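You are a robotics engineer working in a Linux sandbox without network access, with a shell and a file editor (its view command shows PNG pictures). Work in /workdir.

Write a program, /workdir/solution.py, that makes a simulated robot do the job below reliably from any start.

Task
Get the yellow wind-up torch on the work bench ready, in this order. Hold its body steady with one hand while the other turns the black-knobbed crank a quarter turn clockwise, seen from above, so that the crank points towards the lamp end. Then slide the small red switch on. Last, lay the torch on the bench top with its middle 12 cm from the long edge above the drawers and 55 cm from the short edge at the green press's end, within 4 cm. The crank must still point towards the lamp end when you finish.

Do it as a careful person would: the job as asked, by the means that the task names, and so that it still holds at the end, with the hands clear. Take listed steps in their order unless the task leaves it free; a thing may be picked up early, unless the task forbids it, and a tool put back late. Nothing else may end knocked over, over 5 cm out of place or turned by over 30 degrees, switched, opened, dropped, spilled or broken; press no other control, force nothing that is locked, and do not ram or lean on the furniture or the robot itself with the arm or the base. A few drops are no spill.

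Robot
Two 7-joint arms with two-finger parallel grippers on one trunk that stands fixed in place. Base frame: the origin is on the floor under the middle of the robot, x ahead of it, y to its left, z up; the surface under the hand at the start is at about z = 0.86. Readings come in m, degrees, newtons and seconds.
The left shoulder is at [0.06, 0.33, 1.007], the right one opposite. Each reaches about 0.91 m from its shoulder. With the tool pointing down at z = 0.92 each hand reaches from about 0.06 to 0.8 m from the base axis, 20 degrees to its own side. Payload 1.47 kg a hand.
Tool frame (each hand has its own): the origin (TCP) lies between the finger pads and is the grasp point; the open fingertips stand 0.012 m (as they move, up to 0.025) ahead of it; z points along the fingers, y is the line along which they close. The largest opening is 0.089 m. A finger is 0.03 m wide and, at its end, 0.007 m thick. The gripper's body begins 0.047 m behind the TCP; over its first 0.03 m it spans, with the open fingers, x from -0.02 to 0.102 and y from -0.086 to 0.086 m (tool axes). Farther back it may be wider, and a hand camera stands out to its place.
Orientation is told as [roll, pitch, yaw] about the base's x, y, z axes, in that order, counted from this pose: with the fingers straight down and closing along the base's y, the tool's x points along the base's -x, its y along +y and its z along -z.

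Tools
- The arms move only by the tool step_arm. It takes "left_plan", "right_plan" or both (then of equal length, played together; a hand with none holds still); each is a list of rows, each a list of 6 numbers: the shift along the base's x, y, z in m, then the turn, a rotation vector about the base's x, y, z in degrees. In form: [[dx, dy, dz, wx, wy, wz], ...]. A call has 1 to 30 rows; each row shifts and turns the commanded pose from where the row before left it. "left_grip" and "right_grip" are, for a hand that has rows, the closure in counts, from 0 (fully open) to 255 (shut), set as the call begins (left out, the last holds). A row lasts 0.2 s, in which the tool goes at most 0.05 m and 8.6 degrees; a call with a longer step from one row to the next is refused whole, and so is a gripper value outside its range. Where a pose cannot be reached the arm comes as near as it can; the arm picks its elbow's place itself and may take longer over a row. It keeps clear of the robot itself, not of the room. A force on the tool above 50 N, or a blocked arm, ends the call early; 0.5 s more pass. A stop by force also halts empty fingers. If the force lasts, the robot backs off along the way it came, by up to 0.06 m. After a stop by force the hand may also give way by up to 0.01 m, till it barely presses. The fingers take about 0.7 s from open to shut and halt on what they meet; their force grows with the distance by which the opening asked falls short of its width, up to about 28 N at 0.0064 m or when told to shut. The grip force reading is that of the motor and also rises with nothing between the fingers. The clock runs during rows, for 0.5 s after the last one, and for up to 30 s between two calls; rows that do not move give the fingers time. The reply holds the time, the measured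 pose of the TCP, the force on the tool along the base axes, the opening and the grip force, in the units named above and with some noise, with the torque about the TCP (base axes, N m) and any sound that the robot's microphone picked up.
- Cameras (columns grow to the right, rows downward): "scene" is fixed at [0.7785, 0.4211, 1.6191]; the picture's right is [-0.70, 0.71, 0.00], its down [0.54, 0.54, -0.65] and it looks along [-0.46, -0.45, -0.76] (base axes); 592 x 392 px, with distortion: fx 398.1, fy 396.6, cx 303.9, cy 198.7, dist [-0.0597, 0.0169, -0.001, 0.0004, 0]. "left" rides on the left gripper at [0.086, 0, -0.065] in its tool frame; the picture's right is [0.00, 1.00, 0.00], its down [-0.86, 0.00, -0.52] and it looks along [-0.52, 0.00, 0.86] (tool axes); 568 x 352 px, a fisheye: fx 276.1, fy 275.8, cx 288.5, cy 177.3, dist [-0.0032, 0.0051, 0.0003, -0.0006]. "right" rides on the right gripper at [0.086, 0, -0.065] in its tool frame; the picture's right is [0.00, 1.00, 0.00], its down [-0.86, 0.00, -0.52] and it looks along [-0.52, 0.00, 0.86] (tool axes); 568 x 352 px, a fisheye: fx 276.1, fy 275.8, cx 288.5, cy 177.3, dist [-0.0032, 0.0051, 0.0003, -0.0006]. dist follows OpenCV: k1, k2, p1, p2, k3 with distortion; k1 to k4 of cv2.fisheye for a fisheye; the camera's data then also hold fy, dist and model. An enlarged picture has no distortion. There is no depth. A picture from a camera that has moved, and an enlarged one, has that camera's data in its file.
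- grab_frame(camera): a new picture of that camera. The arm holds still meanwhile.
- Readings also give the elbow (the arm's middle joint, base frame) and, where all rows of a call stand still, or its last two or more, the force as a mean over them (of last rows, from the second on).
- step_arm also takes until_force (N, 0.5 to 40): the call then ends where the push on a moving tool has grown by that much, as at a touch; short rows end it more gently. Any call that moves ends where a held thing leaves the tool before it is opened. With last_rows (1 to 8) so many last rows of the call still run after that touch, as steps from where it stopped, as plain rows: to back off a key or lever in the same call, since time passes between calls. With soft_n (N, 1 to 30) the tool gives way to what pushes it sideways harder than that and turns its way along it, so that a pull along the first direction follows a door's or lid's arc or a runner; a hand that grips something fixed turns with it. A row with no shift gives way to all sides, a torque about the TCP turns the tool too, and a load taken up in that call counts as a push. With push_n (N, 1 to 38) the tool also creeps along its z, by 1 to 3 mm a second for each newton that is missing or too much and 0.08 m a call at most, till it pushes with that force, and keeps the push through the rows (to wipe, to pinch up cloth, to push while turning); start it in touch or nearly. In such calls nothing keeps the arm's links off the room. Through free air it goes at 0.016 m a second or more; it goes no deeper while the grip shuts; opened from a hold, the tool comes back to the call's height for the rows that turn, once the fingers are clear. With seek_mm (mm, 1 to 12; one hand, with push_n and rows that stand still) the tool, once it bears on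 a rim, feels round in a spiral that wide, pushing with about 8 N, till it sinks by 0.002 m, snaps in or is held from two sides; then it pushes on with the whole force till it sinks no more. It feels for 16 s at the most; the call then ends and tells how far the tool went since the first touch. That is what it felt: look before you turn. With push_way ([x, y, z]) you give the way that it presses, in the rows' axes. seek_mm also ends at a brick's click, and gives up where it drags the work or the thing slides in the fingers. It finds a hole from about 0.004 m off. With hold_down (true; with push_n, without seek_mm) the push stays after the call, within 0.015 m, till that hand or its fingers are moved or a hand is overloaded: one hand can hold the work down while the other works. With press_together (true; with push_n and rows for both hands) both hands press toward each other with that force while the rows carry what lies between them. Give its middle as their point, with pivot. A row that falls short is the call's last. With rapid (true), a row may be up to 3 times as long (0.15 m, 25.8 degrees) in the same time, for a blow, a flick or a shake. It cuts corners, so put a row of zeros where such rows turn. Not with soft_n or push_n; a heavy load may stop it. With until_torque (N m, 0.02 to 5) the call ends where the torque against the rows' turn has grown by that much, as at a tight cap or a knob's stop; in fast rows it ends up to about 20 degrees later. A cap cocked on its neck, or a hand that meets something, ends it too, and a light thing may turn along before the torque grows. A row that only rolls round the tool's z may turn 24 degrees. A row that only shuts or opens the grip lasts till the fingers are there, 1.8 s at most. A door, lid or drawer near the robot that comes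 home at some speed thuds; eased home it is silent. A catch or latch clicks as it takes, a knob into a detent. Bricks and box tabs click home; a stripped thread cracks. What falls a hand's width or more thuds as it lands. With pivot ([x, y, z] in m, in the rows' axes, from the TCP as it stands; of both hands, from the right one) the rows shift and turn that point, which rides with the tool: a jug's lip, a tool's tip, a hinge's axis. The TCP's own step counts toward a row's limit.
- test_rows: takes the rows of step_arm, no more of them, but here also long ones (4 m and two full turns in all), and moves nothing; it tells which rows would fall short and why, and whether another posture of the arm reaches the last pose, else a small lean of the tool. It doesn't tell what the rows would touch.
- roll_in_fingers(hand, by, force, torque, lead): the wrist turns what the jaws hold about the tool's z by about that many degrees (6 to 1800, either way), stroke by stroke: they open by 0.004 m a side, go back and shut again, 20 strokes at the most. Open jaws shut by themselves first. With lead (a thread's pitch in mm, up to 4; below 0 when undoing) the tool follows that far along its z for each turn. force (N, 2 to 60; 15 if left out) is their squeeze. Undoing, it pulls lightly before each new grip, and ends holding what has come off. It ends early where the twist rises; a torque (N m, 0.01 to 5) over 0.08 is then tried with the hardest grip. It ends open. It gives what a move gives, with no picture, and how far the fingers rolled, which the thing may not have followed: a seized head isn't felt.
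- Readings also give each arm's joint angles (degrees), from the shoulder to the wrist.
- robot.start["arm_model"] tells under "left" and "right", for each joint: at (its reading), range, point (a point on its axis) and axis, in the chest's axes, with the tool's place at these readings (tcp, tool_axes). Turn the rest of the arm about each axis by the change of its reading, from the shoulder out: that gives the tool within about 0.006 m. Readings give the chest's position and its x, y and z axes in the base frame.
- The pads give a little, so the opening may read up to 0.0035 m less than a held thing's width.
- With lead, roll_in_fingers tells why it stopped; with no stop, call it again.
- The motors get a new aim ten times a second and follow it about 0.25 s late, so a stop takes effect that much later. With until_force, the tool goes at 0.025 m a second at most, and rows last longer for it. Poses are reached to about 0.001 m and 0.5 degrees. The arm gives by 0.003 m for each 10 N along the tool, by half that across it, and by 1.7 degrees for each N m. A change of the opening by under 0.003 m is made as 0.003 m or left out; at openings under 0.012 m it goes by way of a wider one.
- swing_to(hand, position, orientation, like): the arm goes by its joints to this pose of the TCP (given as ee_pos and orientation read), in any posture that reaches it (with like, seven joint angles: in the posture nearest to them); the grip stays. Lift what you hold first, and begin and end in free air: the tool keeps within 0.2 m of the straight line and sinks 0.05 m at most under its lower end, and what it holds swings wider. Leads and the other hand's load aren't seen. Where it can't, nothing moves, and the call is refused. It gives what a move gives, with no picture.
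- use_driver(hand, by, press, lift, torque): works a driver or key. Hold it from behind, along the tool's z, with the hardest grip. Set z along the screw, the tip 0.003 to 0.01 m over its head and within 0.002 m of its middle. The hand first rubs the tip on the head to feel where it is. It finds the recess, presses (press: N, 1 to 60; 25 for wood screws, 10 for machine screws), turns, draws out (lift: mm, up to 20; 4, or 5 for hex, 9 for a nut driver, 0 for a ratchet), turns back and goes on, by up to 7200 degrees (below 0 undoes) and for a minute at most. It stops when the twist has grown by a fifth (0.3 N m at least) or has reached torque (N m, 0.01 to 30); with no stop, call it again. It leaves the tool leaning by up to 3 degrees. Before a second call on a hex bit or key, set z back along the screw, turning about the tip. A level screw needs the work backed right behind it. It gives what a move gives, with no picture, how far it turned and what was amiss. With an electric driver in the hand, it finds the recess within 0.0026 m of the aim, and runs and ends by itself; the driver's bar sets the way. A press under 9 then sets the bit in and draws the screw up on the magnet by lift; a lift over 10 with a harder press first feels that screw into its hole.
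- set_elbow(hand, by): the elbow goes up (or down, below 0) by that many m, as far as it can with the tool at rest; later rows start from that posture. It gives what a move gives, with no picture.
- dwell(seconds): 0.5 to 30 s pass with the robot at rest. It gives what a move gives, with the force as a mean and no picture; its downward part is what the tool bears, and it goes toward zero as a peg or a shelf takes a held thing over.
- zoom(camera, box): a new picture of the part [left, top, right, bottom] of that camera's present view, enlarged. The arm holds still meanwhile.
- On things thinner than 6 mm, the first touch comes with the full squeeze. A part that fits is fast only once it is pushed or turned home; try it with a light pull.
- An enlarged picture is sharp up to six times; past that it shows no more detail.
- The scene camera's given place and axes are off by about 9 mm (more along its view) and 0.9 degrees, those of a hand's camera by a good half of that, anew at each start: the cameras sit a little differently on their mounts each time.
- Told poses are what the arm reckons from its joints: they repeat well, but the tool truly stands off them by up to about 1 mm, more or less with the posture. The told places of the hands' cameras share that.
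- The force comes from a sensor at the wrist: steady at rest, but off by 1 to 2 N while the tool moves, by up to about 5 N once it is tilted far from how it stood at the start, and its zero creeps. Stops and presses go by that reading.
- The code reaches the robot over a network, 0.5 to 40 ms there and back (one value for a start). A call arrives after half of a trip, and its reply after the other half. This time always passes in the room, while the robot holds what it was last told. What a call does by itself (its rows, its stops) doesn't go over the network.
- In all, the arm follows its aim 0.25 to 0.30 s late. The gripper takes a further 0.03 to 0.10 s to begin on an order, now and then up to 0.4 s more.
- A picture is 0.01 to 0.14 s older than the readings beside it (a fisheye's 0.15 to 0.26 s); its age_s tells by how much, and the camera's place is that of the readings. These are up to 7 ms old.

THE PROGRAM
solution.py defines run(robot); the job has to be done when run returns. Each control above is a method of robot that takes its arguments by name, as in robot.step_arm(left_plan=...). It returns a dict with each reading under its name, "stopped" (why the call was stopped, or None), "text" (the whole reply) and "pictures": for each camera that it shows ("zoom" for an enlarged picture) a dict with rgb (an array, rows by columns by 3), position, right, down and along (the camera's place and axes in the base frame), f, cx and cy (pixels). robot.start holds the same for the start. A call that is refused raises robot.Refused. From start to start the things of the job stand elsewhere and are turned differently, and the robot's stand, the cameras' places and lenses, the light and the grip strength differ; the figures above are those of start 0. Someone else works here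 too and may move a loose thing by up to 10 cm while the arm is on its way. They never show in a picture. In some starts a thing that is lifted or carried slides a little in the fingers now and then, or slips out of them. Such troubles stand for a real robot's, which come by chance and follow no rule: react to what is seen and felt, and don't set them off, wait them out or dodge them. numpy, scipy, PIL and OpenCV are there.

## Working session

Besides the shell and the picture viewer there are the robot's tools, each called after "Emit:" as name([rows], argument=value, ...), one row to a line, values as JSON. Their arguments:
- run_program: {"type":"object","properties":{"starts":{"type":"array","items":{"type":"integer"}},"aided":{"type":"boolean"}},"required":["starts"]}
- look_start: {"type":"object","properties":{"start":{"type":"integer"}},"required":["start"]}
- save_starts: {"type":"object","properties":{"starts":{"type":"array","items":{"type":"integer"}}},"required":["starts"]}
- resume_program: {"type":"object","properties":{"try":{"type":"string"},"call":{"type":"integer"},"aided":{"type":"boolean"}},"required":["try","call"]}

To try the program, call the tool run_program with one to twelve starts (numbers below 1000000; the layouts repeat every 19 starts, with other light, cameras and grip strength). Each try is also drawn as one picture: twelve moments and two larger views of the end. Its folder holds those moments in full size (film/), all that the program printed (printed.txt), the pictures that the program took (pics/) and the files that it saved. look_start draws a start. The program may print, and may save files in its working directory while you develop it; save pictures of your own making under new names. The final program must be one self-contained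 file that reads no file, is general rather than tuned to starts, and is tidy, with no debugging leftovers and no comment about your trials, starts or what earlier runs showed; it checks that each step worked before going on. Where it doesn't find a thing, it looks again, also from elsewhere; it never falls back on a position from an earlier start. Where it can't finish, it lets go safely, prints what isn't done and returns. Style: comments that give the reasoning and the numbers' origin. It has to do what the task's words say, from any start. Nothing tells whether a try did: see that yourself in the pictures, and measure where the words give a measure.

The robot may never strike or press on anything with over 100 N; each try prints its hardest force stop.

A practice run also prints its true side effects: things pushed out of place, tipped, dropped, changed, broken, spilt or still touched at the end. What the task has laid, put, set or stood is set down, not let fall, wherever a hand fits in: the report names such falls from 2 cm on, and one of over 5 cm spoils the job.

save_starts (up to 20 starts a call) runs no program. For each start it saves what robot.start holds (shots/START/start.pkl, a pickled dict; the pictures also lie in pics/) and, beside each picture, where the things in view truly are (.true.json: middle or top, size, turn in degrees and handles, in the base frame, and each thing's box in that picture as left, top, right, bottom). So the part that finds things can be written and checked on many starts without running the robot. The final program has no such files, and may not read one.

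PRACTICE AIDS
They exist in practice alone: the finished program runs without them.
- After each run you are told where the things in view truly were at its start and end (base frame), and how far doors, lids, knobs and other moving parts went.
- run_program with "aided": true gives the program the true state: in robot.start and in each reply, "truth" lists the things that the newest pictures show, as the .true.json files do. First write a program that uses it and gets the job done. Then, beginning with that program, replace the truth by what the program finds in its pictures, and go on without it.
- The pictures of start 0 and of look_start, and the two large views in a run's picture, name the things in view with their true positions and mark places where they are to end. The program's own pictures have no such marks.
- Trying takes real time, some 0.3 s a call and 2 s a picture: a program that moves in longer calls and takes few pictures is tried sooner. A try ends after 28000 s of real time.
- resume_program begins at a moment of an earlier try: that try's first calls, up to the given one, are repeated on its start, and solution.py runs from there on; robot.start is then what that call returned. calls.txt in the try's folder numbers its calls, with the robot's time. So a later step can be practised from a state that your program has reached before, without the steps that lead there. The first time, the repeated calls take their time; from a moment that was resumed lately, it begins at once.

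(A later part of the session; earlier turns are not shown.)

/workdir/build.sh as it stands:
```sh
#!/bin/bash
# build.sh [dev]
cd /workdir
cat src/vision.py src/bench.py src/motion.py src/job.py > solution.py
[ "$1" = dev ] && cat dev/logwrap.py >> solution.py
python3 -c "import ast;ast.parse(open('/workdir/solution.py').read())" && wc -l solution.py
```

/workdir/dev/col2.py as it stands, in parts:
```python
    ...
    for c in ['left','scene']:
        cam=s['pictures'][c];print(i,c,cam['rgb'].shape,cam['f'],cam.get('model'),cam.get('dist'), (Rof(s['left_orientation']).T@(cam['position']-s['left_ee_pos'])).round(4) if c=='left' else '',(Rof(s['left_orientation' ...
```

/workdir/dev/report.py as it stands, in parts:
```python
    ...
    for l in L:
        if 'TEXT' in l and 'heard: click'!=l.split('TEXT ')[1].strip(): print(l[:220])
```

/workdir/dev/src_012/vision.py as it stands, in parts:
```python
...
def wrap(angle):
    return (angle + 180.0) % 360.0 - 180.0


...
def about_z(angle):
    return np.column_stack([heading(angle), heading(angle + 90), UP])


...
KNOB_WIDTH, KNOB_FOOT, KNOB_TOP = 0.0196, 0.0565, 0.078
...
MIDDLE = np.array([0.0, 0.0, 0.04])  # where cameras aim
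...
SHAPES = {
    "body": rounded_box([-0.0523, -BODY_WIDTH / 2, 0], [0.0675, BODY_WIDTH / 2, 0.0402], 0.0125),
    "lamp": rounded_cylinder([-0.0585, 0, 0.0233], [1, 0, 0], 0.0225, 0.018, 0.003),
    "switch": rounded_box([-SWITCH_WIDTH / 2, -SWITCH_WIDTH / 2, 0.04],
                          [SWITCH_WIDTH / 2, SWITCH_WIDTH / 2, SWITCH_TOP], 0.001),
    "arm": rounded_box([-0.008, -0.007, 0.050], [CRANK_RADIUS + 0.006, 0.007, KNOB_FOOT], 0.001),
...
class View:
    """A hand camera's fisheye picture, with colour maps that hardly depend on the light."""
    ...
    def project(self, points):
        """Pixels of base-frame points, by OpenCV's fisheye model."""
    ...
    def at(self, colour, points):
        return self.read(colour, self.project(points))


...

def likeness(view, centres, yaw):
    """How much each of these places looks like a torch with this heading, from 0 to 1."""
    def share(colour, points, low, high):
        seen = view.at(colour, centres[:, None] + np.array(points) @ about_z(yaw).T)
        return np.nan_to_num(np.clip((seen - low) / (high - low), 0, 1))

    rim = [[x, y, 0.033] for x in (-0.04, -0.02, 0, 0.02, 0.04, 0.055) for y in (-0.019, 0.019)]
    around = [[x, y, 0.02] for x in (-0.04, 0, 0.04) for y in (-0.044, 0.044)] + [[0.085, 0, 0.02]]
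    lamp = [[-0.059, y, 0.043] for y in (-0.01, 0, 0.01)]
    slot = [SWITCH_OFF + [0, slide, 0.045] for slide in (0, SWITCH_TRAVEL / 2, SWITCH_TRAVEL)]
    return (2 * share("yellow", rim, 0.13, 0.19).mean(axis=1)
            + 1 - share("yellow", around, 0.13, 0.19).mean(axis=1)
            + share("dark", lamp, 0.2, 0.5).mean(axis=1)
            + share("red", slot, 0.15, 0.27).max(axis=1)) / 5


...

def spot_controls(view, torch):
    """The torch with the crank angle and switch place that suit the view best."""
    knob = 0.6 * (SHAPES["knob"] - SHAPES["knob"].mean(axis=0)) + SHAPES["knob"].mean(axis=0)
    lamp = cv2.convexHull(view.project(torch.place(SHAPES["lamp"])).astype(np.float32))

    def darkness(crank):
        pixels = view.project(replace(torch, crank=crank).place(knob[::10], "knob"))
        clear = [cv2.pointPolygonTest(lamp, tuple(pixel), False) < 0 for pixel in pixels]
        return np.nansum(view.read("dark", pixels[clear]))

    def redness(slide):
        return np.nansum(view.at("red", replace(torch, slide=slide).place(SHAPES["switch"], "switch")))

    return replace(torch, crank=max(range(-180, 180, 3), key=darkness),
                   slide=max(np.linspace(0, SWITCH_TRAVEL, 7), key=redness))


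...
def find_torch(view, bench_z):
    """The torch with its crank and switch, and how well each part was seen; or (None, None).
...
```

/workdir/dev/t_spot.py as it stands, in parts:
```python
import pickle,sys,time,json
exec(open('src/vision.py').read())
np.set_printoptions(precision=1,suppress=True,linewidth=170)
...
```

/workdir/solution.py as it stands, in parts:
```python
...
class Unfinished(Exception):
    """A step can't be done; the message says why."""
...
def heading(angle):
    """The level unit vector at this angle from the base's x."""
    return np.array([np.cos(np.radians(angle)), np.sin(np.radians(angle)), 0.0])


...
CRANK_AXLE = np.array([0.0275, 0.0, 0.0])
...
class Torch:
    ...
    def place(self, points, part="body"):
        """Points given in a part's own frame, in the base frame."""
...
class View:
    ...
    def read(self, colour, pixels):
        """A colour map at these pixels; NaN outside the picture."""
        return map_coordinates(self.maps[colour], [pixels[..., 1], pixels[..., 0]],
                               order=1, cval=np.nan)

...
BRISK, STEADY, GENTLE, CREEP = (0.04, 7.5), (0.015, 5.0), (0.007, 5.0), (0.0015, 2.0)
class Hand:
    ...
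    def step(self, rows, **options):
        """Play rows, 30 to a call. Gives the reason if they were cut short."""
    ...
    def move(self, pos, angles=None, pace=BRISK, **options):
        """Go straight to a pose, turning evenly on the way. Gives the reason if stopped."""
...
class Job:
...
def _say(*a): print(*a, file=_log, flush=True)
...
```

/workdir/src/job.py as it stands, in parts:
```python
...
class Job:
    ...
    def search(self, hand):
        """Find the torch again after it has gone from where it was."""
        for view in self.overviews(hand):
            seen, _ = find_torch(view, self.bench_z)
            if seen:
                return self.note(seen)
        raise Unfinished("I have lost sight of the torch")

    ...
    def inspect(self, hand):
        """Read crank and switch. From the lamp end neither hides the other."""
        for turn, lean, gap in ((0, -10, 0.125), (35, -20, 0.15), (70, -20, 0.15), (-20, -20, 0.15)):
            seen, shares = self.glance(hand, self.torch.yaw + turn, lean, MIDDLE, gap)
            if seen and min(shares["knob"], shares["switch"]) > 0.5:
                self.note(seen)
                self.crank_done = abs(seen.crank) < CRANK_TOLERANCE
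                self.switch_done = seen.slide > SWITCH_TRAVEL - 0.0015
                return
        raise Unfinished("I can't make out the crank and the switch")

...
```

```bash
cd /workdir; cat > dev/carries.py <<'E'
"""The wrist's z force after each leg of each carry of a batch."""
import re,sys,glob
for d in sorted(glob.glob(f'runs/{sys.argv[1]}_*'),key=lambda d:int(d.split('start')[1])):
    print(d[5:]); cur=[]
    for l in open(d+'/log.txt'):
        v=re.findall(r'\[[^\]]*\]',l)
        if 'convey/move' in l: cur.append(eval(v[2])[2])
        elif 'set_down/move' in l: print('   ',' '.join('%.1f'%x for x in cur),'| z',eval(v[0])[2],'STOP' if 'STOP' in l else ''); cur=[]
        elif 'CARRIED' in l: print('      ',re.search(r"'centre.*",l).group(0)[:130])
E
python3 dev/carries.py 013; sed -i "s/and 'heard: click'/and 'out of reach, approached as far as the arm can: row 1' not in l and 'heard: click'/" dev/report.py; python3 dev/report.py 013
```

```text
013_start5
       'centre': [0.472, 0.0, 0.883], 'size': [0.135, 0.052, 0.046], 'yaw': -160.0, 'tilt': 0, 'foot_top_z': [0.86, 0.907]}
    -2.7 -2.6 0.0 | z 0.9168 STOP
       'centre': [0.413, -0.053, 0.902], 'size': [0.135, 0.052, 0.046], 'yaw': 90.0, 'tilt': 0, 'foot_top_z': [0.878, 0.925]}
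    -2.8 -2.3 -2.8 -2.6 -2.7 -2.8 | z 0.8976 
       'centre': [0.472, -0.004, 0.883], 'size': [0.135, 0.052, 0.046], 'yaw': 80.0, 'tilt': 0, 'foot_top_z': [0.86, 0.907]}
    -2.8 -2.6 -2.5 -2.4 4.3 | z 0.9171 STOP
       'centre': [0.668, 0.173, 0.9], 'size': [0.135, 0.052, 0.046], 'yaw': 44.0, 'tilt': 0, 'foot_top_z': [0.877, 0.924]}
    -2.4 -2.5 -2.5 -1.8 -2.0 -2.8 -2.0 -2.4 -2.2 -1.9 -2.1 -2.4 -2.5 -2.2 -2.1 | z 0.8988 
013_start9
       'centre': [0.449, 0.031, 0.883], 'size': [0.135, 0.052, 0.046], 'yaw': 78.0, 'tilt': 0, 'foot_top_z': [0.86, 0.907]}
    -0.5 | z 0.9175 STOP
       'centre': [0.4, -0.04, 0.9], 'size': [0.135, 0.052, 0.046], 'yaw': 90.0, 'tilt': 0, 'foot_top_z': [0.877, 0.924]}
    -2.3 -2.4 -2.5 -2.1 -2.3 -2.3 | z 0.8986 
       'centre': [0.639, 0.209, 0.902], 'size': [0.135, 0.052, 0.046], 'yaw': 45.0, 'tilt': 0, 'foot_top_z': [0.878, 0.925]}
    -3.0 -2.8 -2.6 -2.7 -2.4 -2.5 -2.3 -2.3 -2.4 -2.4 -2.2 -2.5 -2.6 -2.5 -2.3 -2.4 -2.1 -2.2 -2.2 | z 0.8984 
013_start10
       'centre': [0.4, -0.041, 0.902], 'size': [0.135, 0.052, 0.046], 'yaw': 90.0, 'tilt': 0, 'foot_top_z': [0.878, 0.925]}
    -2.0 -1.9 -2.6 | z 0.8976 
       'centre': [0.678, 0.239, 0.901], 'size': [0.135, 0.052, 0.046], 'yaw': 45.0, 'tilt': 0, 'foot_top_z': [0.877, 0.925]}
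    -2.3 -2.4 -2.2 -1.9 -2.3 -2.3 -2.2 -1.9 -2.0 -2.2 -2.1 -2.0 -2.2 -1.9 -2.2 -2.1 -1.8 -2.2 -2.3 -2.3 -2.4 | z 0.898 
013_start16
       'centre': [0.38, -0.032, 0.883], 'size': [0.135, 0.052, 0.046], 'yaw': 117.0, 'tilt': 0, 'foot_top_z': [0.86, 0.907]}
    -2.9 -2.3 -2.5 0.0 | z 0.9169 STOP
       'centre': [0.4, -0.042, 0.902], 'size': [0.135, 0.052, 0.046], 'yaw': 90.0, 'tilt': 0, 'foot_top_z': [0.878, 0.926]}
    -2.9 -3.0 | z 0.8977 
       'centre': [0.602, 0.183, 0.901], 'size': [0.135, 0.052, 0.046], 'yaw': 45.0, 'tilt': 0, 'foot_top_z': [0.877, 0.924]}
    -2.8 -2.7 -3.0 -3.0 -2.9 -2.9 -2.9 -2.8 -2.8 -2.9 -3.1 -2.7 -2.7 -2.9 -2.9 -2.6 -3.0 | z 0.8984 
013_start5 grasps 4 tail 1 search 0 cal 6 crank ['0.6'] F 92.9 pushes 1 F 5.8 insp 4 [28, 3, -2, 141, 91, 51, -138]
       27.6: stopped in row 5 (left hand): the force on the tool changed by as much as was asked; the commanded pose now li
       52.6: stopped in row 7 (left hand): the force on the tool changed by as much as was asked; the commanded pose now li
       205.0: stopped in row 8 (left hand): the force on the tool changed by as much as was asked; the commanded pose now li
013_start9 grasps 3 tail 1 search 0 cal 6 crank ['0.1'] F 92.8 pushes 1 F 3.5 insp 4 [42, 1, -18, 144, 90, 53, -138]
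       37.7: stopped in row 8 (left hand): the force on the tool changed by as much as was asked; the commanded pose now li
013_start10 grasps 2 tail 1 search 0 cal 6 crank ['0.7'] F 91.7 pushes 1 F 4.3 insp 4 [47, 1, -24, 144, 90, 53, -138]
013_start16 grasps 3 tail 1 search 0 cal 6 crank ['-0.6'] F 93.5 pushes 1 F 8.6 insp 4 [37, 1, -13, 144, 90, 52, -138]
       41.5: stopped in row 7 (left hand): the force on the tool changed by as much as was asked; the commanded pose now li
```

```bash
cd /workdir; grep -vE 'look picture' runs/013_start5/log.txt | sed -E 's/ q \[[^]]*\]//; s/\| oF.*ow [0-9.]+//' | cut -c1-230 | sed -n '11,26p'
```

```text
13 22.5 set_square/carry/grasp/observe/glance/move l 10  [0.4852, 0.0967, 0.9625] [-0.1, -0.1, -106.9] F [-0.1, 0.3, 0.2] w 0.0888  
      SEEN [0.4819 0.0868 0.8597] yaw -107.1 crank 89.4 slide -0.0 {'body': 1.0, 'lamp': 0.43, 'switch': 0.88, 'knob': 1.0} TRUE [0.482, 0.088, 0.883] -107.0 0.0 -0.0
16 24.7 set_square/carry/grasp/reach/move l 1  [0.485, 0.0965, 0.9627] [-0.1, -0.1, -107.1] F [-0.1, 0.3, 0.1] w 0.0888  
17 27.6 set_square/carry/grasp/move l 5 {'until_force': 6.0} [0.4856, 0.0962, 0.9173] [0.7, 0.4, -107.0] F [-0.7, 0.1, 2.3] w 0.0891  (left hand): the force on the tool changed by as much as was asked; the commanded pose now li
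18 29.0 set_square/carry/grasp/move l 4  [0.4839, 0.0964, 0.9631] [0.5, 0.4, -107.0] F [0.0, 0.3, -0.2] w 0.0888  
19 29.8 set_square/carry/grasp/observe/glance/move l 1  [0.4845, 0.0967, 0.9628] [-0.3, -0.1, -107.1] F [0.3, 0.1, 0.1] w 0.0888  
      SEEN [0.5028 0.0218 0.8607] yaw -115.4 crank 87.7 slide 0.1 {'body': 0.97, 'lamp': 0.54, 'switch': 0.94, 'knob': 1.0} TRUE [0.503, 0.022, 0.883] -115.0 0.3 0.0
22 32.1 set_square/carry/grasp/observe/glance/move l 2  [0.5078, 0.0302, 0.9618] [-0.2, -0.1, -106.9] F [0.1, 0.2, -0.1] w 0.0888  
      SEEN [0.5027 0.0215 0.8595] yaw -115.4 crank 89.1 slide -0.1 {'body': 1.0, 'lamp': 0.53, 'switch': 1.0, 'knob': 0.79} TRUE [0.503, 0.022, 0.883] -115.0 0.3 0.0
25 34.4 set_square/carry/grasp/observe/glance/move l 2  [0.5071, 0.0315, 0.964] [0.0, -0.2, -115.5] F [0.0, 0.3, 0.0] w 0.0888  
      SEEN [0.5026 0.0213 0.8594] yaw -115.4 crank 89.0 slide -0.0 {'body': 1.0, 'lamp': 0.43, 'switch': 0.88, 'knob': 1.0} TRUE [0.503, 0.022, 0.883] -115.0 0.3 0.0
28 36.6 set_square/carry/grasp/reach/move l 1  [0.5071, 0.0297, 0.9627] [0.1, 0.3, -115.4] F [-0.3, 0.5, -0.2] w 0.0888  
29 39.8 set_square/carry/grasp/move l 5 {'until_force': 6.0} [0.5064, 0.0302, 0.8979] [-0.1, -0.1, -115.4] F [-0.1, 0.3, 0.1] w 0.0888  
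      SEEN [0.5025 0.0213 0.8601] yaw -115.5 crank 89.5 slide -0.1 {'body': 0.85, 'lamp': 0.36, 'switch': 0.94, 'knob': 0.07} TRUE [0.503, 0.022, 0.883] -115.0 0.3 0.0
33 43.3 set_square/carry/grasp/grip l 2 {'left_grip': 255} [0.5066, 0.0302, 0.8985] [-0.1, -0.2, -115.4] F [0.0, 0.1, 0.3] w 0.0521  
34 44.4 set_square/carry/convey/move l 3  [0.5065, 0.0306, 0.9164] [-0.1, -0.1, -115.4] F [-0.2, 0.4, -2.7] w 0.0521  
```

```bash
cd /workdir; python3 - <<'E'
import pickle
keys={s:tuple(pickle.load(open(f'shots/{s}/start.pkl','rb'))['left_ee_pos'][:2]) for s in range(9)}
print(keys)
open('dev/faults.py','w').write('''
# ======================= fault injection (development only) =======================
_KEYS = %r
_run2 = run
def run(robot):
    me = robot.start["left_ee_pos"]
    s = min(_KEYS, key=lambda k: abs(_KEYS[k][0] - me[0]) + abs(_KEYS[k][1] - me[1]))
    print("fault for", s)
    g = globals()
    def _stop_after(name):
        f = getattr(Job, name)
        def w(self, *a, **k):
            f(self, *a, **k); raise Unfinished("injected after " + name)
        setattr(Job, name, w)
    if s == 0:   # start pictures useless, later the torch is thought 30 cm away
        ft = find_torch; n = [0]
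        def f(view, z):
            n[0] += 1
            return (None, None) if n[0] <= 3 else ft(view, z)
        g["find_torch"] = f
        sq = Job.set_square
        def w(self):
            self.torch = replace(self.torch, pos=self.torch.pos + [0.22, 0.25, 0]); sq(self); raise Unfinished("injected after search")
        Job.set_square = w
    if s == 2: _stop_after("lead_knob")
    if s == 3: _stop_after("convey")
    if s == 4:
        def w(self, d):
            self.right.move(self.right.pos + 0.008 * heading(self.torch.yaw + 90), pace=CREEP); raise Unfinished("injected in push")
        Job.push_switch = w
    if s == 6:   # every inspection needs all stances
        gl = Job.glance; n = [0]
        def w(self, hand, *a, **k):
            seen, sh = gl(self, hand, *a, **k)
            if _inspect.stack()[1].function == "inspect":
                n[0] += 1; _say("      INSPECT", n[0] %% 4, seen and (round(seen.crank, 1), round(seen.slide * 1000, 1)), sh)
                if n[0] %% 4: return None, None
            return seen, sh
        Job.glance = w
    if s == 7: g["find_torch"] = lambda v, z: (None, None)
    if s == 8:   # first passes fall short
        lk = Job.lead_knob; ps = Job.push_switch; n = [0, 0]
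        def w(self):
            n[0] += 1
            if n[0] > 1: return lk(self)
            self.right.step([[0, 0, 0, 0, 0, -4.0]] * 12, pivot=(self.torch.place(CRANK_AXLE) - self.right.pos).tolist())
        def w2(self, d):
            n[1] += 1
            if n[1] > 1: return ps(self, d)
            p = self.right.pos; self.right.move(p + 0.011 * heading(self.torch.yaw + 90), pace=CREEP); self.right.move(p, pace=STEADY)
        Job.lead_knob, Job.push_switch = w, w2
    _run2(robot)
''' % keys)
E
./build.sh dev; cat dev/faults.py >> solution.py; python3 -c "import ast;ast.parse(open('/workdir/solution.py').read())"
```

```text
{0: (0.2853, 0.1463), 1: (0.3257, 0.2175), 2: (0.3474, 0.1803), 3: (0.3028, 0.2474), 4: (0.3273, 0.2144), 5: (0.3205, 0.2247), 6: (0.3452, 0.1851), 7: (0.3684, 0.1333), 8: (0.3808, 0.0921)}
887 solution.py
```

Emit:
run_program(starts=[0,2,3,4,6,7,8], aided=true)

```text
start 0: the program ran to its end; ended at 79 s after 58 calls; force stops 0; side effects: none; picture: runs/014_start0/film.png
truly, at the start (base frame, m): wind-up torch middle [0.414, 0.041, 0.883], turned 18.0 degrees; torch crank middle [0.448, 0.025, 0.917], turned to 0.0 degrees (shut 0.0, open 360.0); torch switch middle [0.382, 0.022, 0.904], slid to -0.0 (shut 0.0, open 0.012); bench top top [0.958, 0.527, 0.86], turned 45.0 degrees
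truly, at the end (base frame, m): wind-up torch middle [0.4, -0.04, 0.883], turned 90.0 degrees; torch crank middle [0.426, -0.013, 0.917], turned to -0.2 degrees (shut 0.0, open 360.0); torch switch middle [0.408, -0.076, 0.904], slid to 0.0 (shut 0.0, open 0.012); kitchen scale tare button middle [0.593, -0.388, 0.879], slid to -0.0 (shut 0.0, open 0.002)
truly, parts that move: torch crank turns from 0 (shut) to 360 (open) degrees: 0 at the start, -0.2 to 0 on the way, -0.2 at the end; torch switch slides from 0 (shut) to 12 (open) mm: -0 at the start, -0 to -0 on the way, 0 at the end; kitchen scale tare button slides from 0 (shut) to 2 (open) mm: -0 at the start, -0 to -0 on the way, -0 at the end; print button slides from 0 (shut) to 3 (open) mm: -0 at the start, -0 to -0 on the way, -0 at the end; label word dial turns from -60 (shut) to 60 (open) degrees: -0 at the start, -0 to -0 on the way, -0 at the end; bench far right top drawer slides from 0 (shut) to 347 (open) mm: 0 at the start, 0 to 0 on the way, 0 at the end
fault for 0
Stopped: injected after search. Not done: turning the crank, sliding the switch on, laying the torch in its place.

start 2: the program ran to its end; ended at 142 s after 93 calls; force stops 0; side effects: none; picture: runs/014_start2/film.png
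truly, at the start (base frame, m): wind-up torch middle [0.346, -0.084, 0.883], turned 161.0 degrees; torch crank middle [0.328, -0.051, 0.917], turned to 0.0 degrees (shut 0.0, open 360.0); torch switch middle [0.382, -0.088, 0.904], slid to -0.0 (shut 0.0, open 0.012); bench top top [0.958, 0.527, 0.86], turned 45.0 degrees
truly, at the end (base frame, m): wind-up torch middle [0.4, -0.041, 0.883], turned 90.0 degrees; torch crank middle [0.4, -0.039, 0.917], turned to 88.9 degrees (shut 0.0, open 360.0); torch switch middle [0.408, -0.076, 0.904], slid to 0.0 (shut 0.0, open 0.012); kitchen scale tare button middle [0.593, -0.388, 0.879], slid to -0.0 (shut 0.0, open 0.002)
truly, parts that move: torch crank turns from 0 (shut) to 360 (open) degrees: 0 at the start, -2 to 88.9 on the way, 88.9 at the end; torch switch slides from 0 (shut) to 12 (open) mm: -0 at the start, -0 to -0 on the way, 0 at the end; kitchen scale tare button slides from 0 (shut) to 2 (open) mm: -0 at the start, -0 to -0 on the way, -0 at the end; bench far right top drawer slides from 0 (shut) to 347 (open) mm: 0 at the start, 0 to 0 on the way, 0 at the end; press ram slides from 0 (shut) to 80 (open) mm: -0 at the start, -0 to -0 on the way, -0 at the end
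fault for 2
Stopped: injected after lead_knob. Not done: turning the crank, sliding the switch on, laying the torch in its place.

start 3: the program ran to its end; ended at 60 s after 40 calls; force stops 0; side effects: none; picture: runs/014_start3/film.png
truly, at the start (base frame, m): wind-up torch middle [0.421, 0.045, 0.883], turned -136.0 degrees; torch crank middle [0.384, 0.044, 0.917], turned to 0.0 degrees (shut 0.0, open 360.0); torch switch middle [0.441, 0.075, 0.904], slid to -0.0 (shut 0.0, open 0.012); bench top top [0.923, 0.491, 0.86], turned 45.0 degrees
truly, at the end (base frame, m): wind-up torch middle [0.4, -0.04, 0.883], turned 90.0 degrees; torch crank middle [0.426, -0.012, 0.917], turned to 0.0 degrees (shut 0.0, open 360.0); torch switch middle [0.408, -0.075, 0.904], slid to 0.0 (shut 0.0, open 0.012); bench top top [0.923, 0.491, 0.86], turned 45.0 degrees; kitchen scale tare button middle [0.558, -0.424, 0.879], slid to -0.0 (shut 0.0, open 0.002)
truly, parts that move: torch crank turns from 0 (shut) to 360 (open) degrees: 0 at the start, 0 to 0 on the way, 0 at the end; torch switch slides from 0 (shut) to 12 (open) mm: -0 at the start, -0 to -0 on the way, 0 at the end; kitchen scale tare button slides from 0 (shut) to 2 (open) mm: -0 at the start, -0 to -0 on the way, -0 at the end; bench far right top drawer slides from 0 (shut) to 347 (open) mm: 0 at the start, 0 to 0 on the way, 0 at the end
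fault for 3
Stopped: injected after convey. Not done: turning the crank, sliding the switch on, laying the torch in its place.

start 4: the program ran to its end; ended at 152 s after 97 calls; force stops 0; side effects: none; picture: runs/014_start4/film.png
truly, at the start (base frame, m): wind-up torch middle [0.5, -0.007, 0.883], turned -176.0 degrees; torch crank middle [0.47, 0.017, 0.917], turned to 0.0 degrees (shut 0.0, open 360.0); torch switch middle [0.534, 0.004, 0.904], slid to -0.0 (shut 0.0, open 0.012); bench top top [0.958, 0.527, 0.86], turned 45.0 degrees
truly, at the end (base frame, m): wind-up torch middle [0.401, -0.041, 0.883], turned 90.0 degrees; torch crank middle [0.401, -0.039, 0.917], turned to 89.6 degrees (shut 0.0, open 360.0); torch switch middle [0.408, -0.076, 0.904], slid to 0.001 (shut 0.0, open 0.012); kitchen scale tare button middle [0.593, -0.388, 0.879], slid to -0.0 (shut 0.0, open 0.002)
truly, parts that move: torch crank turns from 0 (shut) to 360 (open) degrees: 0 at the start, -0.1 to 89.6 on the way, 89.6 at the end; torch switch slides from 0 (shut) to 12 (open) mm: -0 at the start, -0 to 1.1 on the way, 1 at the end; kitchen scale tare button slides from 0 (shut) to 2 (open) mm: -0 at the start, -0 to -0 on the way, -0 at the end; bench far right top drawer slides from 0 (shut) to 347 (open) mm: 0 at the start, 0 to 0 on the way, 0 at the end; press ram slides from 0 (shut) to 80 (open) mm: -0 at the start, -0 to -0 on the way, -0 at the end
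fault for 4
Stopped: injected in push. Not done: sliding the switch on, laying the torch in its place.

start 6: the program ran to its end; ended at 118 s after 74 calls; force stops 0; side effects: none; picture: runs/014_start6/film.png
truly, at the start (base frame, m): wind-up torch middle [0.431, -0.032, 0.883], turned -86.0 degrees; torch crank middle [0.407, -0.061, 0.917], turned to 0.0 degrees (shut 0.0, open 360.0); torch switch middle [0.421, 0.003, 0.904], slid to -0.0 (shut 0.0, open 0.012); bench top top [0.958, 0.527, 0.86], turned 45.0 degrees
truly, at the end (base frame, m): wind-up torch middle [0.4, -0.042, 0.883], turned 90.0 degrees; torch crank middle [0.426, -0.013, 0.917], turned to -2.0 degrees (shut 0.0, open 360.0); torch switch middle [0.408, -0.077, 0.904], slid to 0.0 (shut 0.0, open 0.012); kitchen scale tare button middle [0.593, -0.388, 0.879], slid to -0.0 (shut 0.0, open 0.002)
truly, parts that move: torch crank turns from 0 (shut) to 360 (open) degrees: 0 at the start, -2 to 0 on the way, -2 at the end; torch switch slides from 0 (shut) to 12 (open) mm: -0 at the start, -0 to -0 on the way, 0 at the end; kitchen scale tare button slides from 0 (shut) to 2 (open) mm: -0 at the start, -0 to -0 on the way, -0 at the end; bench far right top drawer slides from 0 (shut) to 347 (open) mm: 0 at the start, 0 to 0 on the way, 0 at the end; press ram slides from 0 (shut) to 80 (open) mm: -0 at the start, -0 to -0 on the way, -0 at the end
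fault for 6
Stopped: I can't make out the crank and the switch. Not done: turning the crank, sliding the switch on, laying the torch in its place.

start 7: the program ran to its end; ended at 32 s after 24 calls; force stops 0; side effects: none; picture: runs/014_start7/film.png
truly, at the start (base frame, m): wind-up torch middle [0.492, 0.021, 0.883], turned -25.0 degrees; torch crank middle [0.507, -0.013, 0.917], turned to 0.0 degrees (shut 0.0, open 360.0); torch switch middle [0.457, 0.029, 0.904], slid to -0.0 (shut 0.0, open 0.012); bench top top [0.958, 0.456, 0.86], turned 45.0 degrees
truly, at the end (base frame, m): wind-up torch middle [0.492, 0.021, 0.883], turned -25.0 degrees; torch crank middle [0.507, -0.013, 0.917], turned to 0.0 degrees (shut 0.0, open 360.0); torch switch middle [0.457, 0.029, 0.904], slid to -0.0 (shut 0.0, open 0.012); bench top top [0.958, 0.456, 0.86], turned 45.0 degrees; kitchen scale tare button middle [0.593, -0.459, 0.879], slid to -0.0 (shut 0.0, open 0.002)
truly, parts that move: torch crank turns from 0 (shut) to 360 (open) degrees: 0 at the start, 0 to 0 on the way, 0 at the end; torch switch slides from 0 (shut) to 12 (open) mm: -0 at the start, -0 to -0 on the way, -0 at the end; kitchen scale tare button slides from 0 (shut) to 2 (open) mm: -0 at the start, -0 to -0 on the way, -0 at the end
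fault for 7
Stopped: I can't find the torch. Not done: turning the crank, sliding the switch on, laying the torch in its place.

start 8: the program ran to its end; ended at 221 s after 154 calls; force stops 0; side effects: none; picture: runs/014_start8/film.png
truly, at the start (base frame, m): wind-up torch middle [0.327, -0.119, 0.883], turned 113.0 degrees; torch crank middle [0.341, -0.084, 0.917], turned to 0.0 degrees (shut 0.0, open 360.0); torch switch middle [0.349, -0.149, 0.904], slid to -0.0 (shut 0.0, open 0.012); bench top top [0.958, 0.456, 0.86], turned 45.0 degrees
truly, at the end (base frame, m): wind-up torch middle [0.647, 0.138, 0.883], turned 44.0 degrees; torch crank middle [0.649, 0.139, 0.917], turned to 88.2 degrees (shut 0.0, open 360.0); torch switch middle [0.619, 0.116, 0.904], slid to 0.012 (shut 0.0, open 0.012); bench top top [0.958, 0.456, 0.86], turned 45.0 degrees; kitchen scale tare button middle [0.593, -0.459, 0.879], slid to -0.0 (shut 0.0, open 0.002)
truly, parts that move: torch crank turns from 0 (shut) to 360 (open) degrees: 0 at the start, -1.1 to 88.9 on the way, 88.2 at the end; torch switch slides from 0 (shut) to 12 (open) mm: -0 at the start, -0 to 12 on the way, 12 at the end; kitchen scale tare button slides from 0 (shut) to 2 (open) mm: -0 at the start, -0 to -0 on the way, -0 at the end; bench far right top drawer slides from 0 (shut) to 347 (open) mm: 0 at the start, 0 to 0 on the way, 0 at the end; press ram slides from 0 (shut) to 80 (open) mm: -0 at the start, -0 to -0 on the way, -0 at the end; battery test button slides from 0 (shut) to 3 (open) mm: -0 at the start, -0 to -0 on the way, -0 at the end; print button slides from 0 (shut) to 3 (open) mm: -0 at the start, -0 to -0 on the way, -0 at the end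; label word dial turns from -60 (shut) to 60 (open) degrees: -0 at the start, -0 to -0 on the way, -0 at the end
fault for 8
Done: switch on, crank 1 degrees off the lamp, middle 12.0 cm from the long edge and 54.9 cm from the short one.
```

```bash
cd /workdir; grep -E -B2 'INSPECT' runs/014_start6/log.txt | grep -v 'look picture' | cut -c1-260; echo; grep -E 'INSPECT|inspect/glance/move|inspect/_?w' runs/014_start6/log.txt | cut -c1-260 | head; echo; grep -E 'STOP|TEXT' runs/014_*/log.txt | grep -v 'approached as far as the arm can: row 1' | cut -c1-200; grep -E 'SEEN' runs/014_start8/log.txt | cut -c1-200 | sed -n '14,22p'
```

```text
      SEEN [ 0.3986 -0.0407  0.8602] yaw 89.8 crank 90.2 slide 0.1 {'body': 1.0, 'lamp': 0.43, 'switch': 0.94, 'knob': 0.64} TRUE [0.4, -0.041, 0.884] 90.0 -0.2 0.0
      INSPECT 1 (np.float64(90.2), np.float64(0.1)) {'body': np.float64(1.0), 'lamp': np.float64(0.42857142857142855), 'switch': np.float64(0.9375), 'knob': np.float64(0.6428571428571429)}
--
      SEEN [ 0.3989 -0.0411  0.8615] yaw 90.3 crank 88.3 slide 0.5 {'body': 0.98, 'lamp': 0.29, 'switch': 1.0, 'knob': 0.58} TRUE [0.4, -0.041, 0.884] 90.0 -0.2 0.0
      INSPECT 2 (np.float64(88.3), np.float64(0.5)) {'body': np.float64(0.9767441860465116), 'lamp': np.float64(0.2857142857142857), 'switch': np.float64(1.0), 'knob': np.float64(0.5833333333333334)}
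--
      SEEN [ 0.3997 -0.0411  0.8617] yaw 90.4 crank -172.6 slide 0.6 {'body': 0.74, 'lamp': 0.93, 'switch': 1.0, 'knob': 0.14} TRUE [0.4, -0.041, 0.884] 90.0 -0.2 0.0
      INSPECT 3 (np.float64(-172.6), np.float64(0.6)) {'body': np.float64(0.7441860465116279), 'lamp': np.float64(0.9285714285714286), 'switch': np.float64(1.0), 'knob': np.float64(0.14285714285714285)}
--
      SEEN [ 0.3984 -0.0414  0.8604] yaw 89.7 crank 149.1 slide -0.1 {'body': 0.8, 'lamp': 0.5, 'switch': 0.75, 'knob': 0.5} TRUE [0.4, -0.041, 0.884] 90.0 -0.2 0.0
      INSPECT 0 (np.float64(149.1), np.float64(-0.1)) {'body': np.float64(0.7954545454545454), 'lamp': np.float64(0.5), 'switch': np.float64(0.75), 'knob': np.float64(0.5)}

57 93.3 work_controls/inspect/w/glance/move r 19  [0.399, -0.0625, 1.0236] [0.3, -10.0, 89.3] F [0.3, -0.4, -0.4] w 0.0888 q [-17, -20, 45, 122, 24, 69, 109] | oF [0.9, 0.3, 0.3] oT [0.12, 0.12, -0.03] ow 0.052 
59 work_controls/inspect/w/glance/look picture {'camera': 'right'}
      INSPECT 1 (np.float64(90.2), np.float64(0.1)) {'body': np.float64(1.0), 'lamp': np.float64(0.42857142857142855), 'switch': np.float64(0.9375), 'knob': np.float64(0.6428571428571429)}
60 96.2 work_controls/inspect/w/glance/move r 5  [0.429, -0.0827, 1.0407] [-0.2, -20.0, 124.6] F [0.3, -0.2, -0.1] w 0.0888 q [-14, -6, 36, 111, 24, 79, 71] | oF [0.9, 0.3, 0.2] oT [0.11, 0.13, -0.03] ow 0.052 
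62 work_controls/inspect/w/glance/look picture {'camera': 'right'}
      INSPECT 2 (np.float64(88.3), np.float64(0.5)) {'body': np.float64(0.9767441860465116), 'lamp': np.float64(0.2857142857142857), 'switch': np.float64(1.0), 'knob': np.float64(0.5833333333333334)}
63 99.2 work_controls/inspect/w/glance/move r 5  [0.4477, -0.0586, 1.0418] [0.0, -20.3, 159.2] F [0.0, -0.2, 0.2] w 0.0888 q [-8, 12, 40, 93, 8, 90, 52] | oF [0.8, 0.2, -0.4] oT [0.05, 0.12, -0.02] ow 0.052 
65 work_controls/inspect/w/glance/look picture {'camera': 'right'}
      INSPECT 3 (np.float64(-172.6), np.float64(0.6)) {'body': np.float64(0.7441860465116279), 'lamp': np.float64(0.9285714285714286), 'switch': np.float64(1.0), 'knob': np.float64(0.14285714285714285)}
66 103.4 work_controls/inspect/w/glance/move r 12  [0.3814, -0.089, 1.0399] [0.3, -19.9, 69.5] F [0.4, -0.3, -0.3] w 0.0888 q [-17, -36, 38, 134, 40, 68, 114] | oF [0.8, 0.0, 0.2] oT [0.15, 0.13, -0.03] ow 0.052 

runs/014_start2/log.txt:24 36.1 set_square/carry/set_down/move l 14 {'until_force': 15.0} [0.3547, -0.0872, 0.9159] [-0.1, 0.1, 160.7] F [-0.1, -0.4, 0.1] w 0.0519 q [47, 11, 8, 113, -2, 57, 37] | oF 
runs/014_start4/log.txt:16 27.3 set_square/carry/grasp/move l 5 {'until_force': 6.0} [0.508, -0.0059, 0.9118] [-0.1, 0.1, -175.6] F [0.1, 0.1, 0.8] w 0.0888 q [60, 22, -26, 100, 11, 60, 34] | oF [-0.1
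runs/014_start8/log.txt:      TEXT heard: click
      SEEN [ 0.4188 -0.0596  0.8592] yaw 89.8 crank 49.3 slide -0.1 {'body': 0.98, 'lamp': 0.43, 'switch': 0.81, 'knob': 0.73} TRUE [0.418, -0.06, 0.883] 90.0 41.1 0.0
      SEEN [ 0.4189 -0.0584  0.8589] yaw 89.8 crank 0.9 slide -0.2 {'body': 1.0, 'lamp': 0.43, 'switch': 1.0, 'knob': 1.0} TRUE [0.418, -0.06, 0.883] 90.0 88.9 0.0
      SEEN [ 0.4188 -0.059   0.8592] yaw 89.8 crank 1.0 slide -0.0 {'body': 1.0, 'lamp': 0.43, 'switch': 0.94, 'knob': 1.0} TRUE [0.418, -0.06, 0.883] 90.0 88.9 0.0001
      SEEN [ 0.419  -0.0585  0.8592] yaw 89.7 crank 1.0 slide 12.3 {'body': 0.98, 'lamp': 0.5, 'switch': 1.0, 'knob': 1.0} TRUE [0.418, -0.06, 0.883] 90.0 88.9 0.012
      SEEN [ 0.4178 -0.0579  0.8591] yaw 90.2 crank 0.8 slide 12.0 {'body': 1.0, 'lamp': 0.36, 'switch': 0.94, 'knob': 1.0} TRUE [0.418, -0.06, 0.883] 90.0 88.9 0.012
      SEEN [ 0.4178 -0.0587  0.8602] yaw 90.1 crank 0.7 slide 12.0 {'body': 0.92, 'lamp': 0.5, 'switch': 0.5, 'knob': 0.56} TRUE [0.418, -0.06, 0.883] 90.0 88.9 0.012
      SEEN [0.648  0.1389 0.8588] yaw 44.5 crank 1.5 slide 12.1 {'body': 1.0, 'lamp': 0.6, 'switch': 0.94, 'knob': 1.0} TRUE [0.647, 0.138, 0.883] 44.0 88.2 0.012
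      SEEN [0.6481 0.1395 0.8588] yaw 44.5 crank 1.3 slide 12.4 {'body': 1.0, 'lamp': 0.43, 'switch': 0.94, 'knob': 1.0} TRUE [0.647, 0.138, 0.883] 44.0 88.2 0.012
```

```bash
cd /workdir; ls dev; cat > dev/showviews.py <<'E'
"""showviews.py out.png run:where[:k] ... : crops of logged views with the fitted model."""
import sys,pickle,numpy as np,cv2
exec(open('src/vision.py').read())
tiles=[]
for arg in sys.argv[2:]:
    run,where,*ks=arg.split(':')
    V=[v for v in pickle.load(open(f'runs/{run}/views.pkl','rb')) if where in v[2]]
    for k in (map(int,ks) if ks else range(len(V))):
        pic,pos,w,T=V[k]; view=View(pic,pos); t,sh=find_torch(view,0.86)
        img=cv2.resize(pic['rgb'],None,fx=2,fy=2,interpolation=cv2.INTER_CUBIC)
        c=view.project(np.array(T['wind-up torch']['centre']) if T else t.place(MIDDLE))*2
        if t:
            for part in ('knob','arm','switch'):
                h=cv2.convexHull((view.project(t.place(SHAPES[part],part))*2+0.5).astype(np.int32)); cv2.polylines(img,[h],True,(0,255,0),1)
        img=cv2.copyMakeBorder(img,200,200,200,200,cv2.BORDER_CONSTANT); x,y=(c+200).astype(int)
        tile=img[y-200:y+160,x-200:x+200].copy()
        cv2.putText(tile,f"{run} {k} "+(f"{t.crank:.0f} {sh['knob']:.2f}" if t else ''),(4,14),0,0.5,(0,255,255),1); tiles.append(tile)
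while len(tiles)%3: tiles.append(0*tiles[0])
cv2.imwrite(sys.argv[1],np.vstack([np.hstack(tiles[i:i+3]) for i in range(0,len(tiles),3)])[...,::-1])
E
python3 dev/showviews.py view/insp.png 014_start6:inspect 012_start5:inspect:0 012_start16:inspect:0
```

```text
base.py
carries.py
col.py
col2.py
crankdata.py
faults.py
fitdims.py
fitdims2.py
logwrap.py
report.py
src_012
survey.py
t_bench.py
t_spot.py
t_vis.py
t_vis2.py
```

View /workdir/view/insp.png

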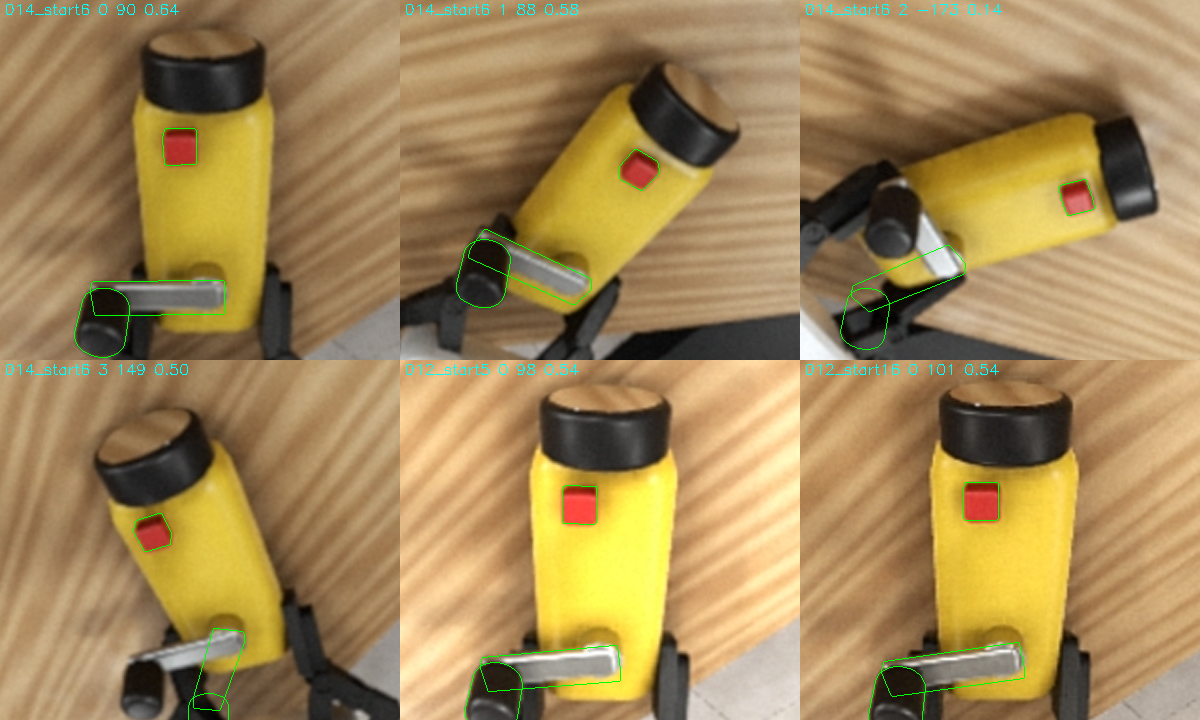

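```bash
cd /workdir; cat dev/t_vis2.py; ls runs/*/views.pkl | wc -l; nproc
```

```text
import pickle,sys,time,json
sys.path.insert(0,'src')
from vision import *
np.set_printoptions(precision=1,suppress=True,linewidth=170)
tiles=[]
for n,idx in ((23,(0,6,10,13)),(5,(0,1,4,11)),(56,(0,1,4,13)),(13,(1,4,11,12))):
    T,S=pickle.load(open(f'runs/006_start{n}/shots.pkl','rb'))
    for i in idx:
        v=S[i];R=tool_axes(v['ori'])
        view=View(v['full'],np.array(v['pos'])+R@[0.086,0,-0.065])
        t,sh=measure_torch(view,0.86)
        sc,E=find_edges(view,t,2.5)
        u=view.project(t.place(MIDDLE)).astype(int);x0,y0=u[0]-115,max(0,u[1]-115)
        im=cv2.resize(v['full']['rgb'][y0:y0+230,x0:x0+230],None,fx=2,fy=2,interpolation=cv2.INTER_CUBIC)
        for p,(pts,px,nr,_) in E.items():
            for a,b in zip(view.project(t.place(pts,p)),px):
                cv2.circle(im,tuple(((a-[x0,y0]+.25)*2).astype(int)),1,(0,0,255),-1);cv2.circle(im,tuple(((b-[x0,y0]+.25)*2).astype(int)),1,(0,255,0),-1)
        tiles.append(im)
cv2.imwrite('view/fit.png',np.vstack([np.hstack(tiles[j:j+4]) for j in range(0,16,4)])[...,::-1])
38
2
```

```bash
cd /workdir; cat > dev/t_crank.py <<'E'
"""Crank readings against the truth on all logged views: t_crank.py vision.py out.pkl"""
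import sys,pickle,glob,numpy as np,cv2
cv2.setNumThreads(1)
exec(open(sys.argv[1]).read())
out=[]
for f in sorted(glob.glob('runs/*/views.pkl')):
    for k,(pic,pos,w,T) in enumerate(pickle.load(open(f,'rb'))):
        if 'glance' not in w or 'torch crank' not in T: continue
        t,sh=find_torch(View(pic,pos),0.86)
        true=90-T['torch crank']['now']
        out.append((f.split('/')[1],k,w,true,t and float(wrap(t.crank-true)),sh and {a:float(b) for a,b in sh.items()},t and float(t.slide-T['torch switch']['now'])))
pickle.dump(out,open(sys.argv[2],'wb'))
E
cat > dev/t_crank_show.py <<'E'
import sys,pickle,numpy as np
for f in sys.argv[1:]:
    R=pickle.load(open(f,'rb')); print(f,len(R),'not found',sum(r[4] is None for r in R))
    R=[r for r in R if r[4] is not None]
    for name,sel in (('inspect',[r for r in R if 'inspect' in r[2]]),('other',[r for r in R if 'inspect' not in r[2]])):
        e=np.abs([r[4] for r in sel]); s=np.array([r[5]['knob'] for r in sel])
        print(' ',name,len(sel),'err>5:',(e>5).sum(),'err>15:',(e>15).sum())
        for lo,hi in ((0,.2),(.2,.35),(.35,.5),(.5,.65),(.65,.8),(.8,1.01)):
            m=(s>=lo)&(s<hi)
            if m.any(): print('     share %.2f-%.2f n %3d  max err %.1f'%(lo,hi,m.sum(),e[m].max()))
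E
cp src/vision.py dev/vision_old.py
python3 - <<'E'
p='/workdir/src/vision.py'; s=open(p).read()
old=s[s.index('def spot_controls'):s.index('    def redness')]
new='''def spot_controls(view, torch):
    """The torch with the crank angle and switch place that suit the view best."""
    middle = SHAPES["knob"].mean(axis=0)
    knob = middle + 0.6 * (SHAPES["knob"][::10] - middle)
    arm = [[out, side, KNOB_FOOT] for out in np.arange(0.006, 0.028, 0.003) for side in (-0.002, 0.002)]
    lamp = cv2.convexHull(view.project(torch.place(SHAPES["lamp"])).astype(np.float32))

    def crank_likeness(crank):
        """The lamp and the other hand are as black as the knob, but no grey arm leads to them."""
        turned = replace(torch, crank=crank)
        pixels = view.project(turned.place(knob, "knob"))
        clear = np.array([cv2.pointPolygonTest(lamp, tuple(pixel), False) < 0 for pixel in pixels])
        return (np.mean(clear * ramp(view.read("dark", pixels), 0.1, 0.7))
                + np.mean(ramp(view.at("warm", turned.place(arm, "arm")), 0.18, 0.06)))

'''
s=s.replace(old,new).replace('key=darkness','key=crank_likeness')
old=s[s.index('def likeness'):s.index('    rim = [[x, y, 0.033]')]
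new='''def ramp(values, none, full):
    """0 at one level, 1 at the other and beyond it; 0 outside the picture."""
    return np.nan_to_num(np.clip((values - none) / (full - none), 0, 1))


def likeness(view, centres, yaw):
    """How much each of these places looks like a torch with this heading, from 0 to 1."""
    def share(colour, points, none, full):
        return ramp(view.at(colour, centres[:, None] + np.array(points) @ about_z(yaw).T), none, full)

'''
s=s.replace(old,new)
open(p,'w').write(s)
E
export OMP_NUM_THREADS=1 OPENBLAS_NUM_THREADS=1
(time python3 dev/t_crank.py dev/vision_old.py dev/cr_old.pkl) 2>&1 | grep real & python3 dev/t_crank.py src/vision.py dev/cr_new.pkl; wait; python3 dev/t_crank_show.py dev/cr_old.pkl dev/cr_new.pkl
```

```text
real	3m45.855s
dev/cr_old.pkl 638 not found 1
  inspect 182 err>5: 2 err>15: 2
     share 0.00-0.20 n   1  max err 97.2
     share 0.50-0.65 n  19  max err 58.9
     share 0.65-0.80 n  18  max err 1.3
     share 0.80-1.01 n 144  max err 1.0
  other 455 err>5: 18 err>15: 17
     share 0.00-0.20 n  15  max err 147.6
     share 0.20-0.35 n  11  max err 95.6
     share 0.35-0.50 n   3  max err 1.3
     share 0.50-0.65 n   4  max err 1.3
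     share 0.65-0.80 n   9  max err 0.7
     share 0.80-1.01 n 413  max err 2.0
dev/cr_new.pkl 638 not found 1
  inspect 182 err>5: 0 err>15: 0
     share 0.50-0.65 n  18  max err 1.9
     share 0.65-0.80 n  19  max err 2.2
     share 0.80-1.01 n 145  max err 1.0
  other 455 err>5: 8 err>15: 7
     share 0.00-0.20 n   5  max err 34.2
     share 0.20-0.35 n   9  max err 21.0
     share 0.35-0.50 n   3  max err 1.5
     share 0.50-0.65 n   5  max err 2.4
     share 0.65-0.80 n   9  max err 0.7
     share 0.80-1.01 n 424  max err 1.9
```

```bash
cd /workdir; python3 - <<'E'
import pickle
R=pickle.load(open('dev/cr_new.pkl','rb'))
for r in R:
    if r[4] is None or abs(r[4])>5: print(r[0],r[1],r[2],r[3],r[4] and round(r[4],1),r[5] and {k:round(v,2) for k,v in r[5].items()})
import numpy as np
I=[r for r in R if 'inspect' in r[2]]
print('switch share',np.sort([r[5]['switch'] for r in I])[:8],'err mm',np.sort(np.abs([r[6] for r in I]))[-5:]*1000)
print('body share',np.sort([r[5]['body'] for r in I])[:8], np.sort([r[5]['body'] for r in R if r[5]])[:12])
print('knob share',np.sort([r[5]['knob'] for r in I])[:12])
E
```

```text
008_start1 6 set_square/carry/grasp/observe/glance/look 90.9 -34.2 {'body': 0.89, 'lamp': 0.43, 'switch': 1.0, 'knob': 0.07}
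012_start16 4 set_square/carry/grasp/observe/glance/look 90.0 -21.7 {'body': 0.98, 'lamp': 0.43, 'switch': 1.0, 'knob': 0.07}
012_start5 3 calibrate/observe/glance/look 90.0 -5.7 {'body': 1.0, 'lamp': 1.0, 'switch': 1.0, 'knob': 0.31}
013_start16 4 set_square/carry/grasp/observe/glance/look 90.0 -20.5 {'body': 0.98, 'lamp': 0.43, 'switch': 1.0, 'knob': 0.07}
013_start5 11 set_square/carry/grasp/observe/glance/look 88.4 -20.7 {'body': 0.98, 'lamp': 0.43, 'switch': 1.0, 'knob': 0.21}
014_start0 7 w/set_square/carry/grasp/observe/glance/look 90.0 None None
014_start4 5 set_square/carry/grasp/observe/glance/look 89.7 -17.1 {'body': 1.0, 'lamp': 0.38, 'switch': 0.94, 'knob': 0.29}
014_start4 6 set_square/carry/grasp/observe/glance/look 89.7 -21.0 {'body': 1.0, 'lamp': 0.36, 'switch': 0.88, 'knob': 0.29}
014_start4 7 set_square/carry/grasp/observe/glance/look 89.7 -17.0 {'body': 0.98, 'lamp': 0.36, 'switch': 1.0, 'knob': 0.29}
switch share [0.6875 0.75   0.75   0.75   0.75   0.75   0.75   0.75  ] err mm [0.42514397 0.48310572 0.50869081 0.5183492  0.56461059]
body share [0.8        0.86046512 0.89583333 0.91666667 0.91666667 0.93617021
 0.93617021 0.93617021] [0.8        0.86046512 0.89473684 0.89583333 0.91666667 0.91666667
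 0.93617021 0.93617021 0.93617021 0.93617021 0.9375     0.9375    ]
knob share [0.53846154 0.53846154 0.53846154 0.58333333 0.61538462 0.61538462
 0.64285714 0.64285714 0.64285714 0.64285714 0.64285714 0.64285714]
```

```bash
cd /workdir; python3 - <<'E'
p='/workdir/src/job.py'; s=open(p).read()
s=s.replace('''            if seen and min(shares["knob"], shares["switch"]) > 0.5:''','''            # Before the left hand's black finger only half of the knob's outline shows.
            if seen and min(shares["knob"], shares["switch"]) > 0.4:''')
open(p,'w').write(s)
E
cat dev/t_bench.py
```

```text
import pickle,sys,time,json
exec(open('src/vision.py').read()+open('src/bench.py').read())
np.set_printoptions(precision=1,suppress=True,linewidth=170)
for n in range(59):
    s=pickle.load(open(f'shots/{n}/start.pkl','rb'))
    T={}
    for c in('scene','left','right'):
        for t in json.load(open(f'shots/{n}/pics/000_{c}.true.json'))['things']: T[t['name']]=t
    c=np.array(T['wind-up torch']['centre']);c[2]=0.86
    goal=np.array(T['bench top']['top'])+[-0.322,-0.315,0]
    out=[]
    for h in('left','right'):
        t0=time.process_time()
        b=find_bench(View(s['pictures'][h],s['pictures'][h]['position']),c)
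        out.append('none' if b is None else '%s %5.1f %.2fs'%(((b.point(.55,.12)-goal)*1000)@about_z(45),np.degrees(np.arctan2(b.along[1],b.along[0])),time.process_time()-t0))
    print(n,(goal[:2]*1000).round(),'|',' | '.join(out))
```

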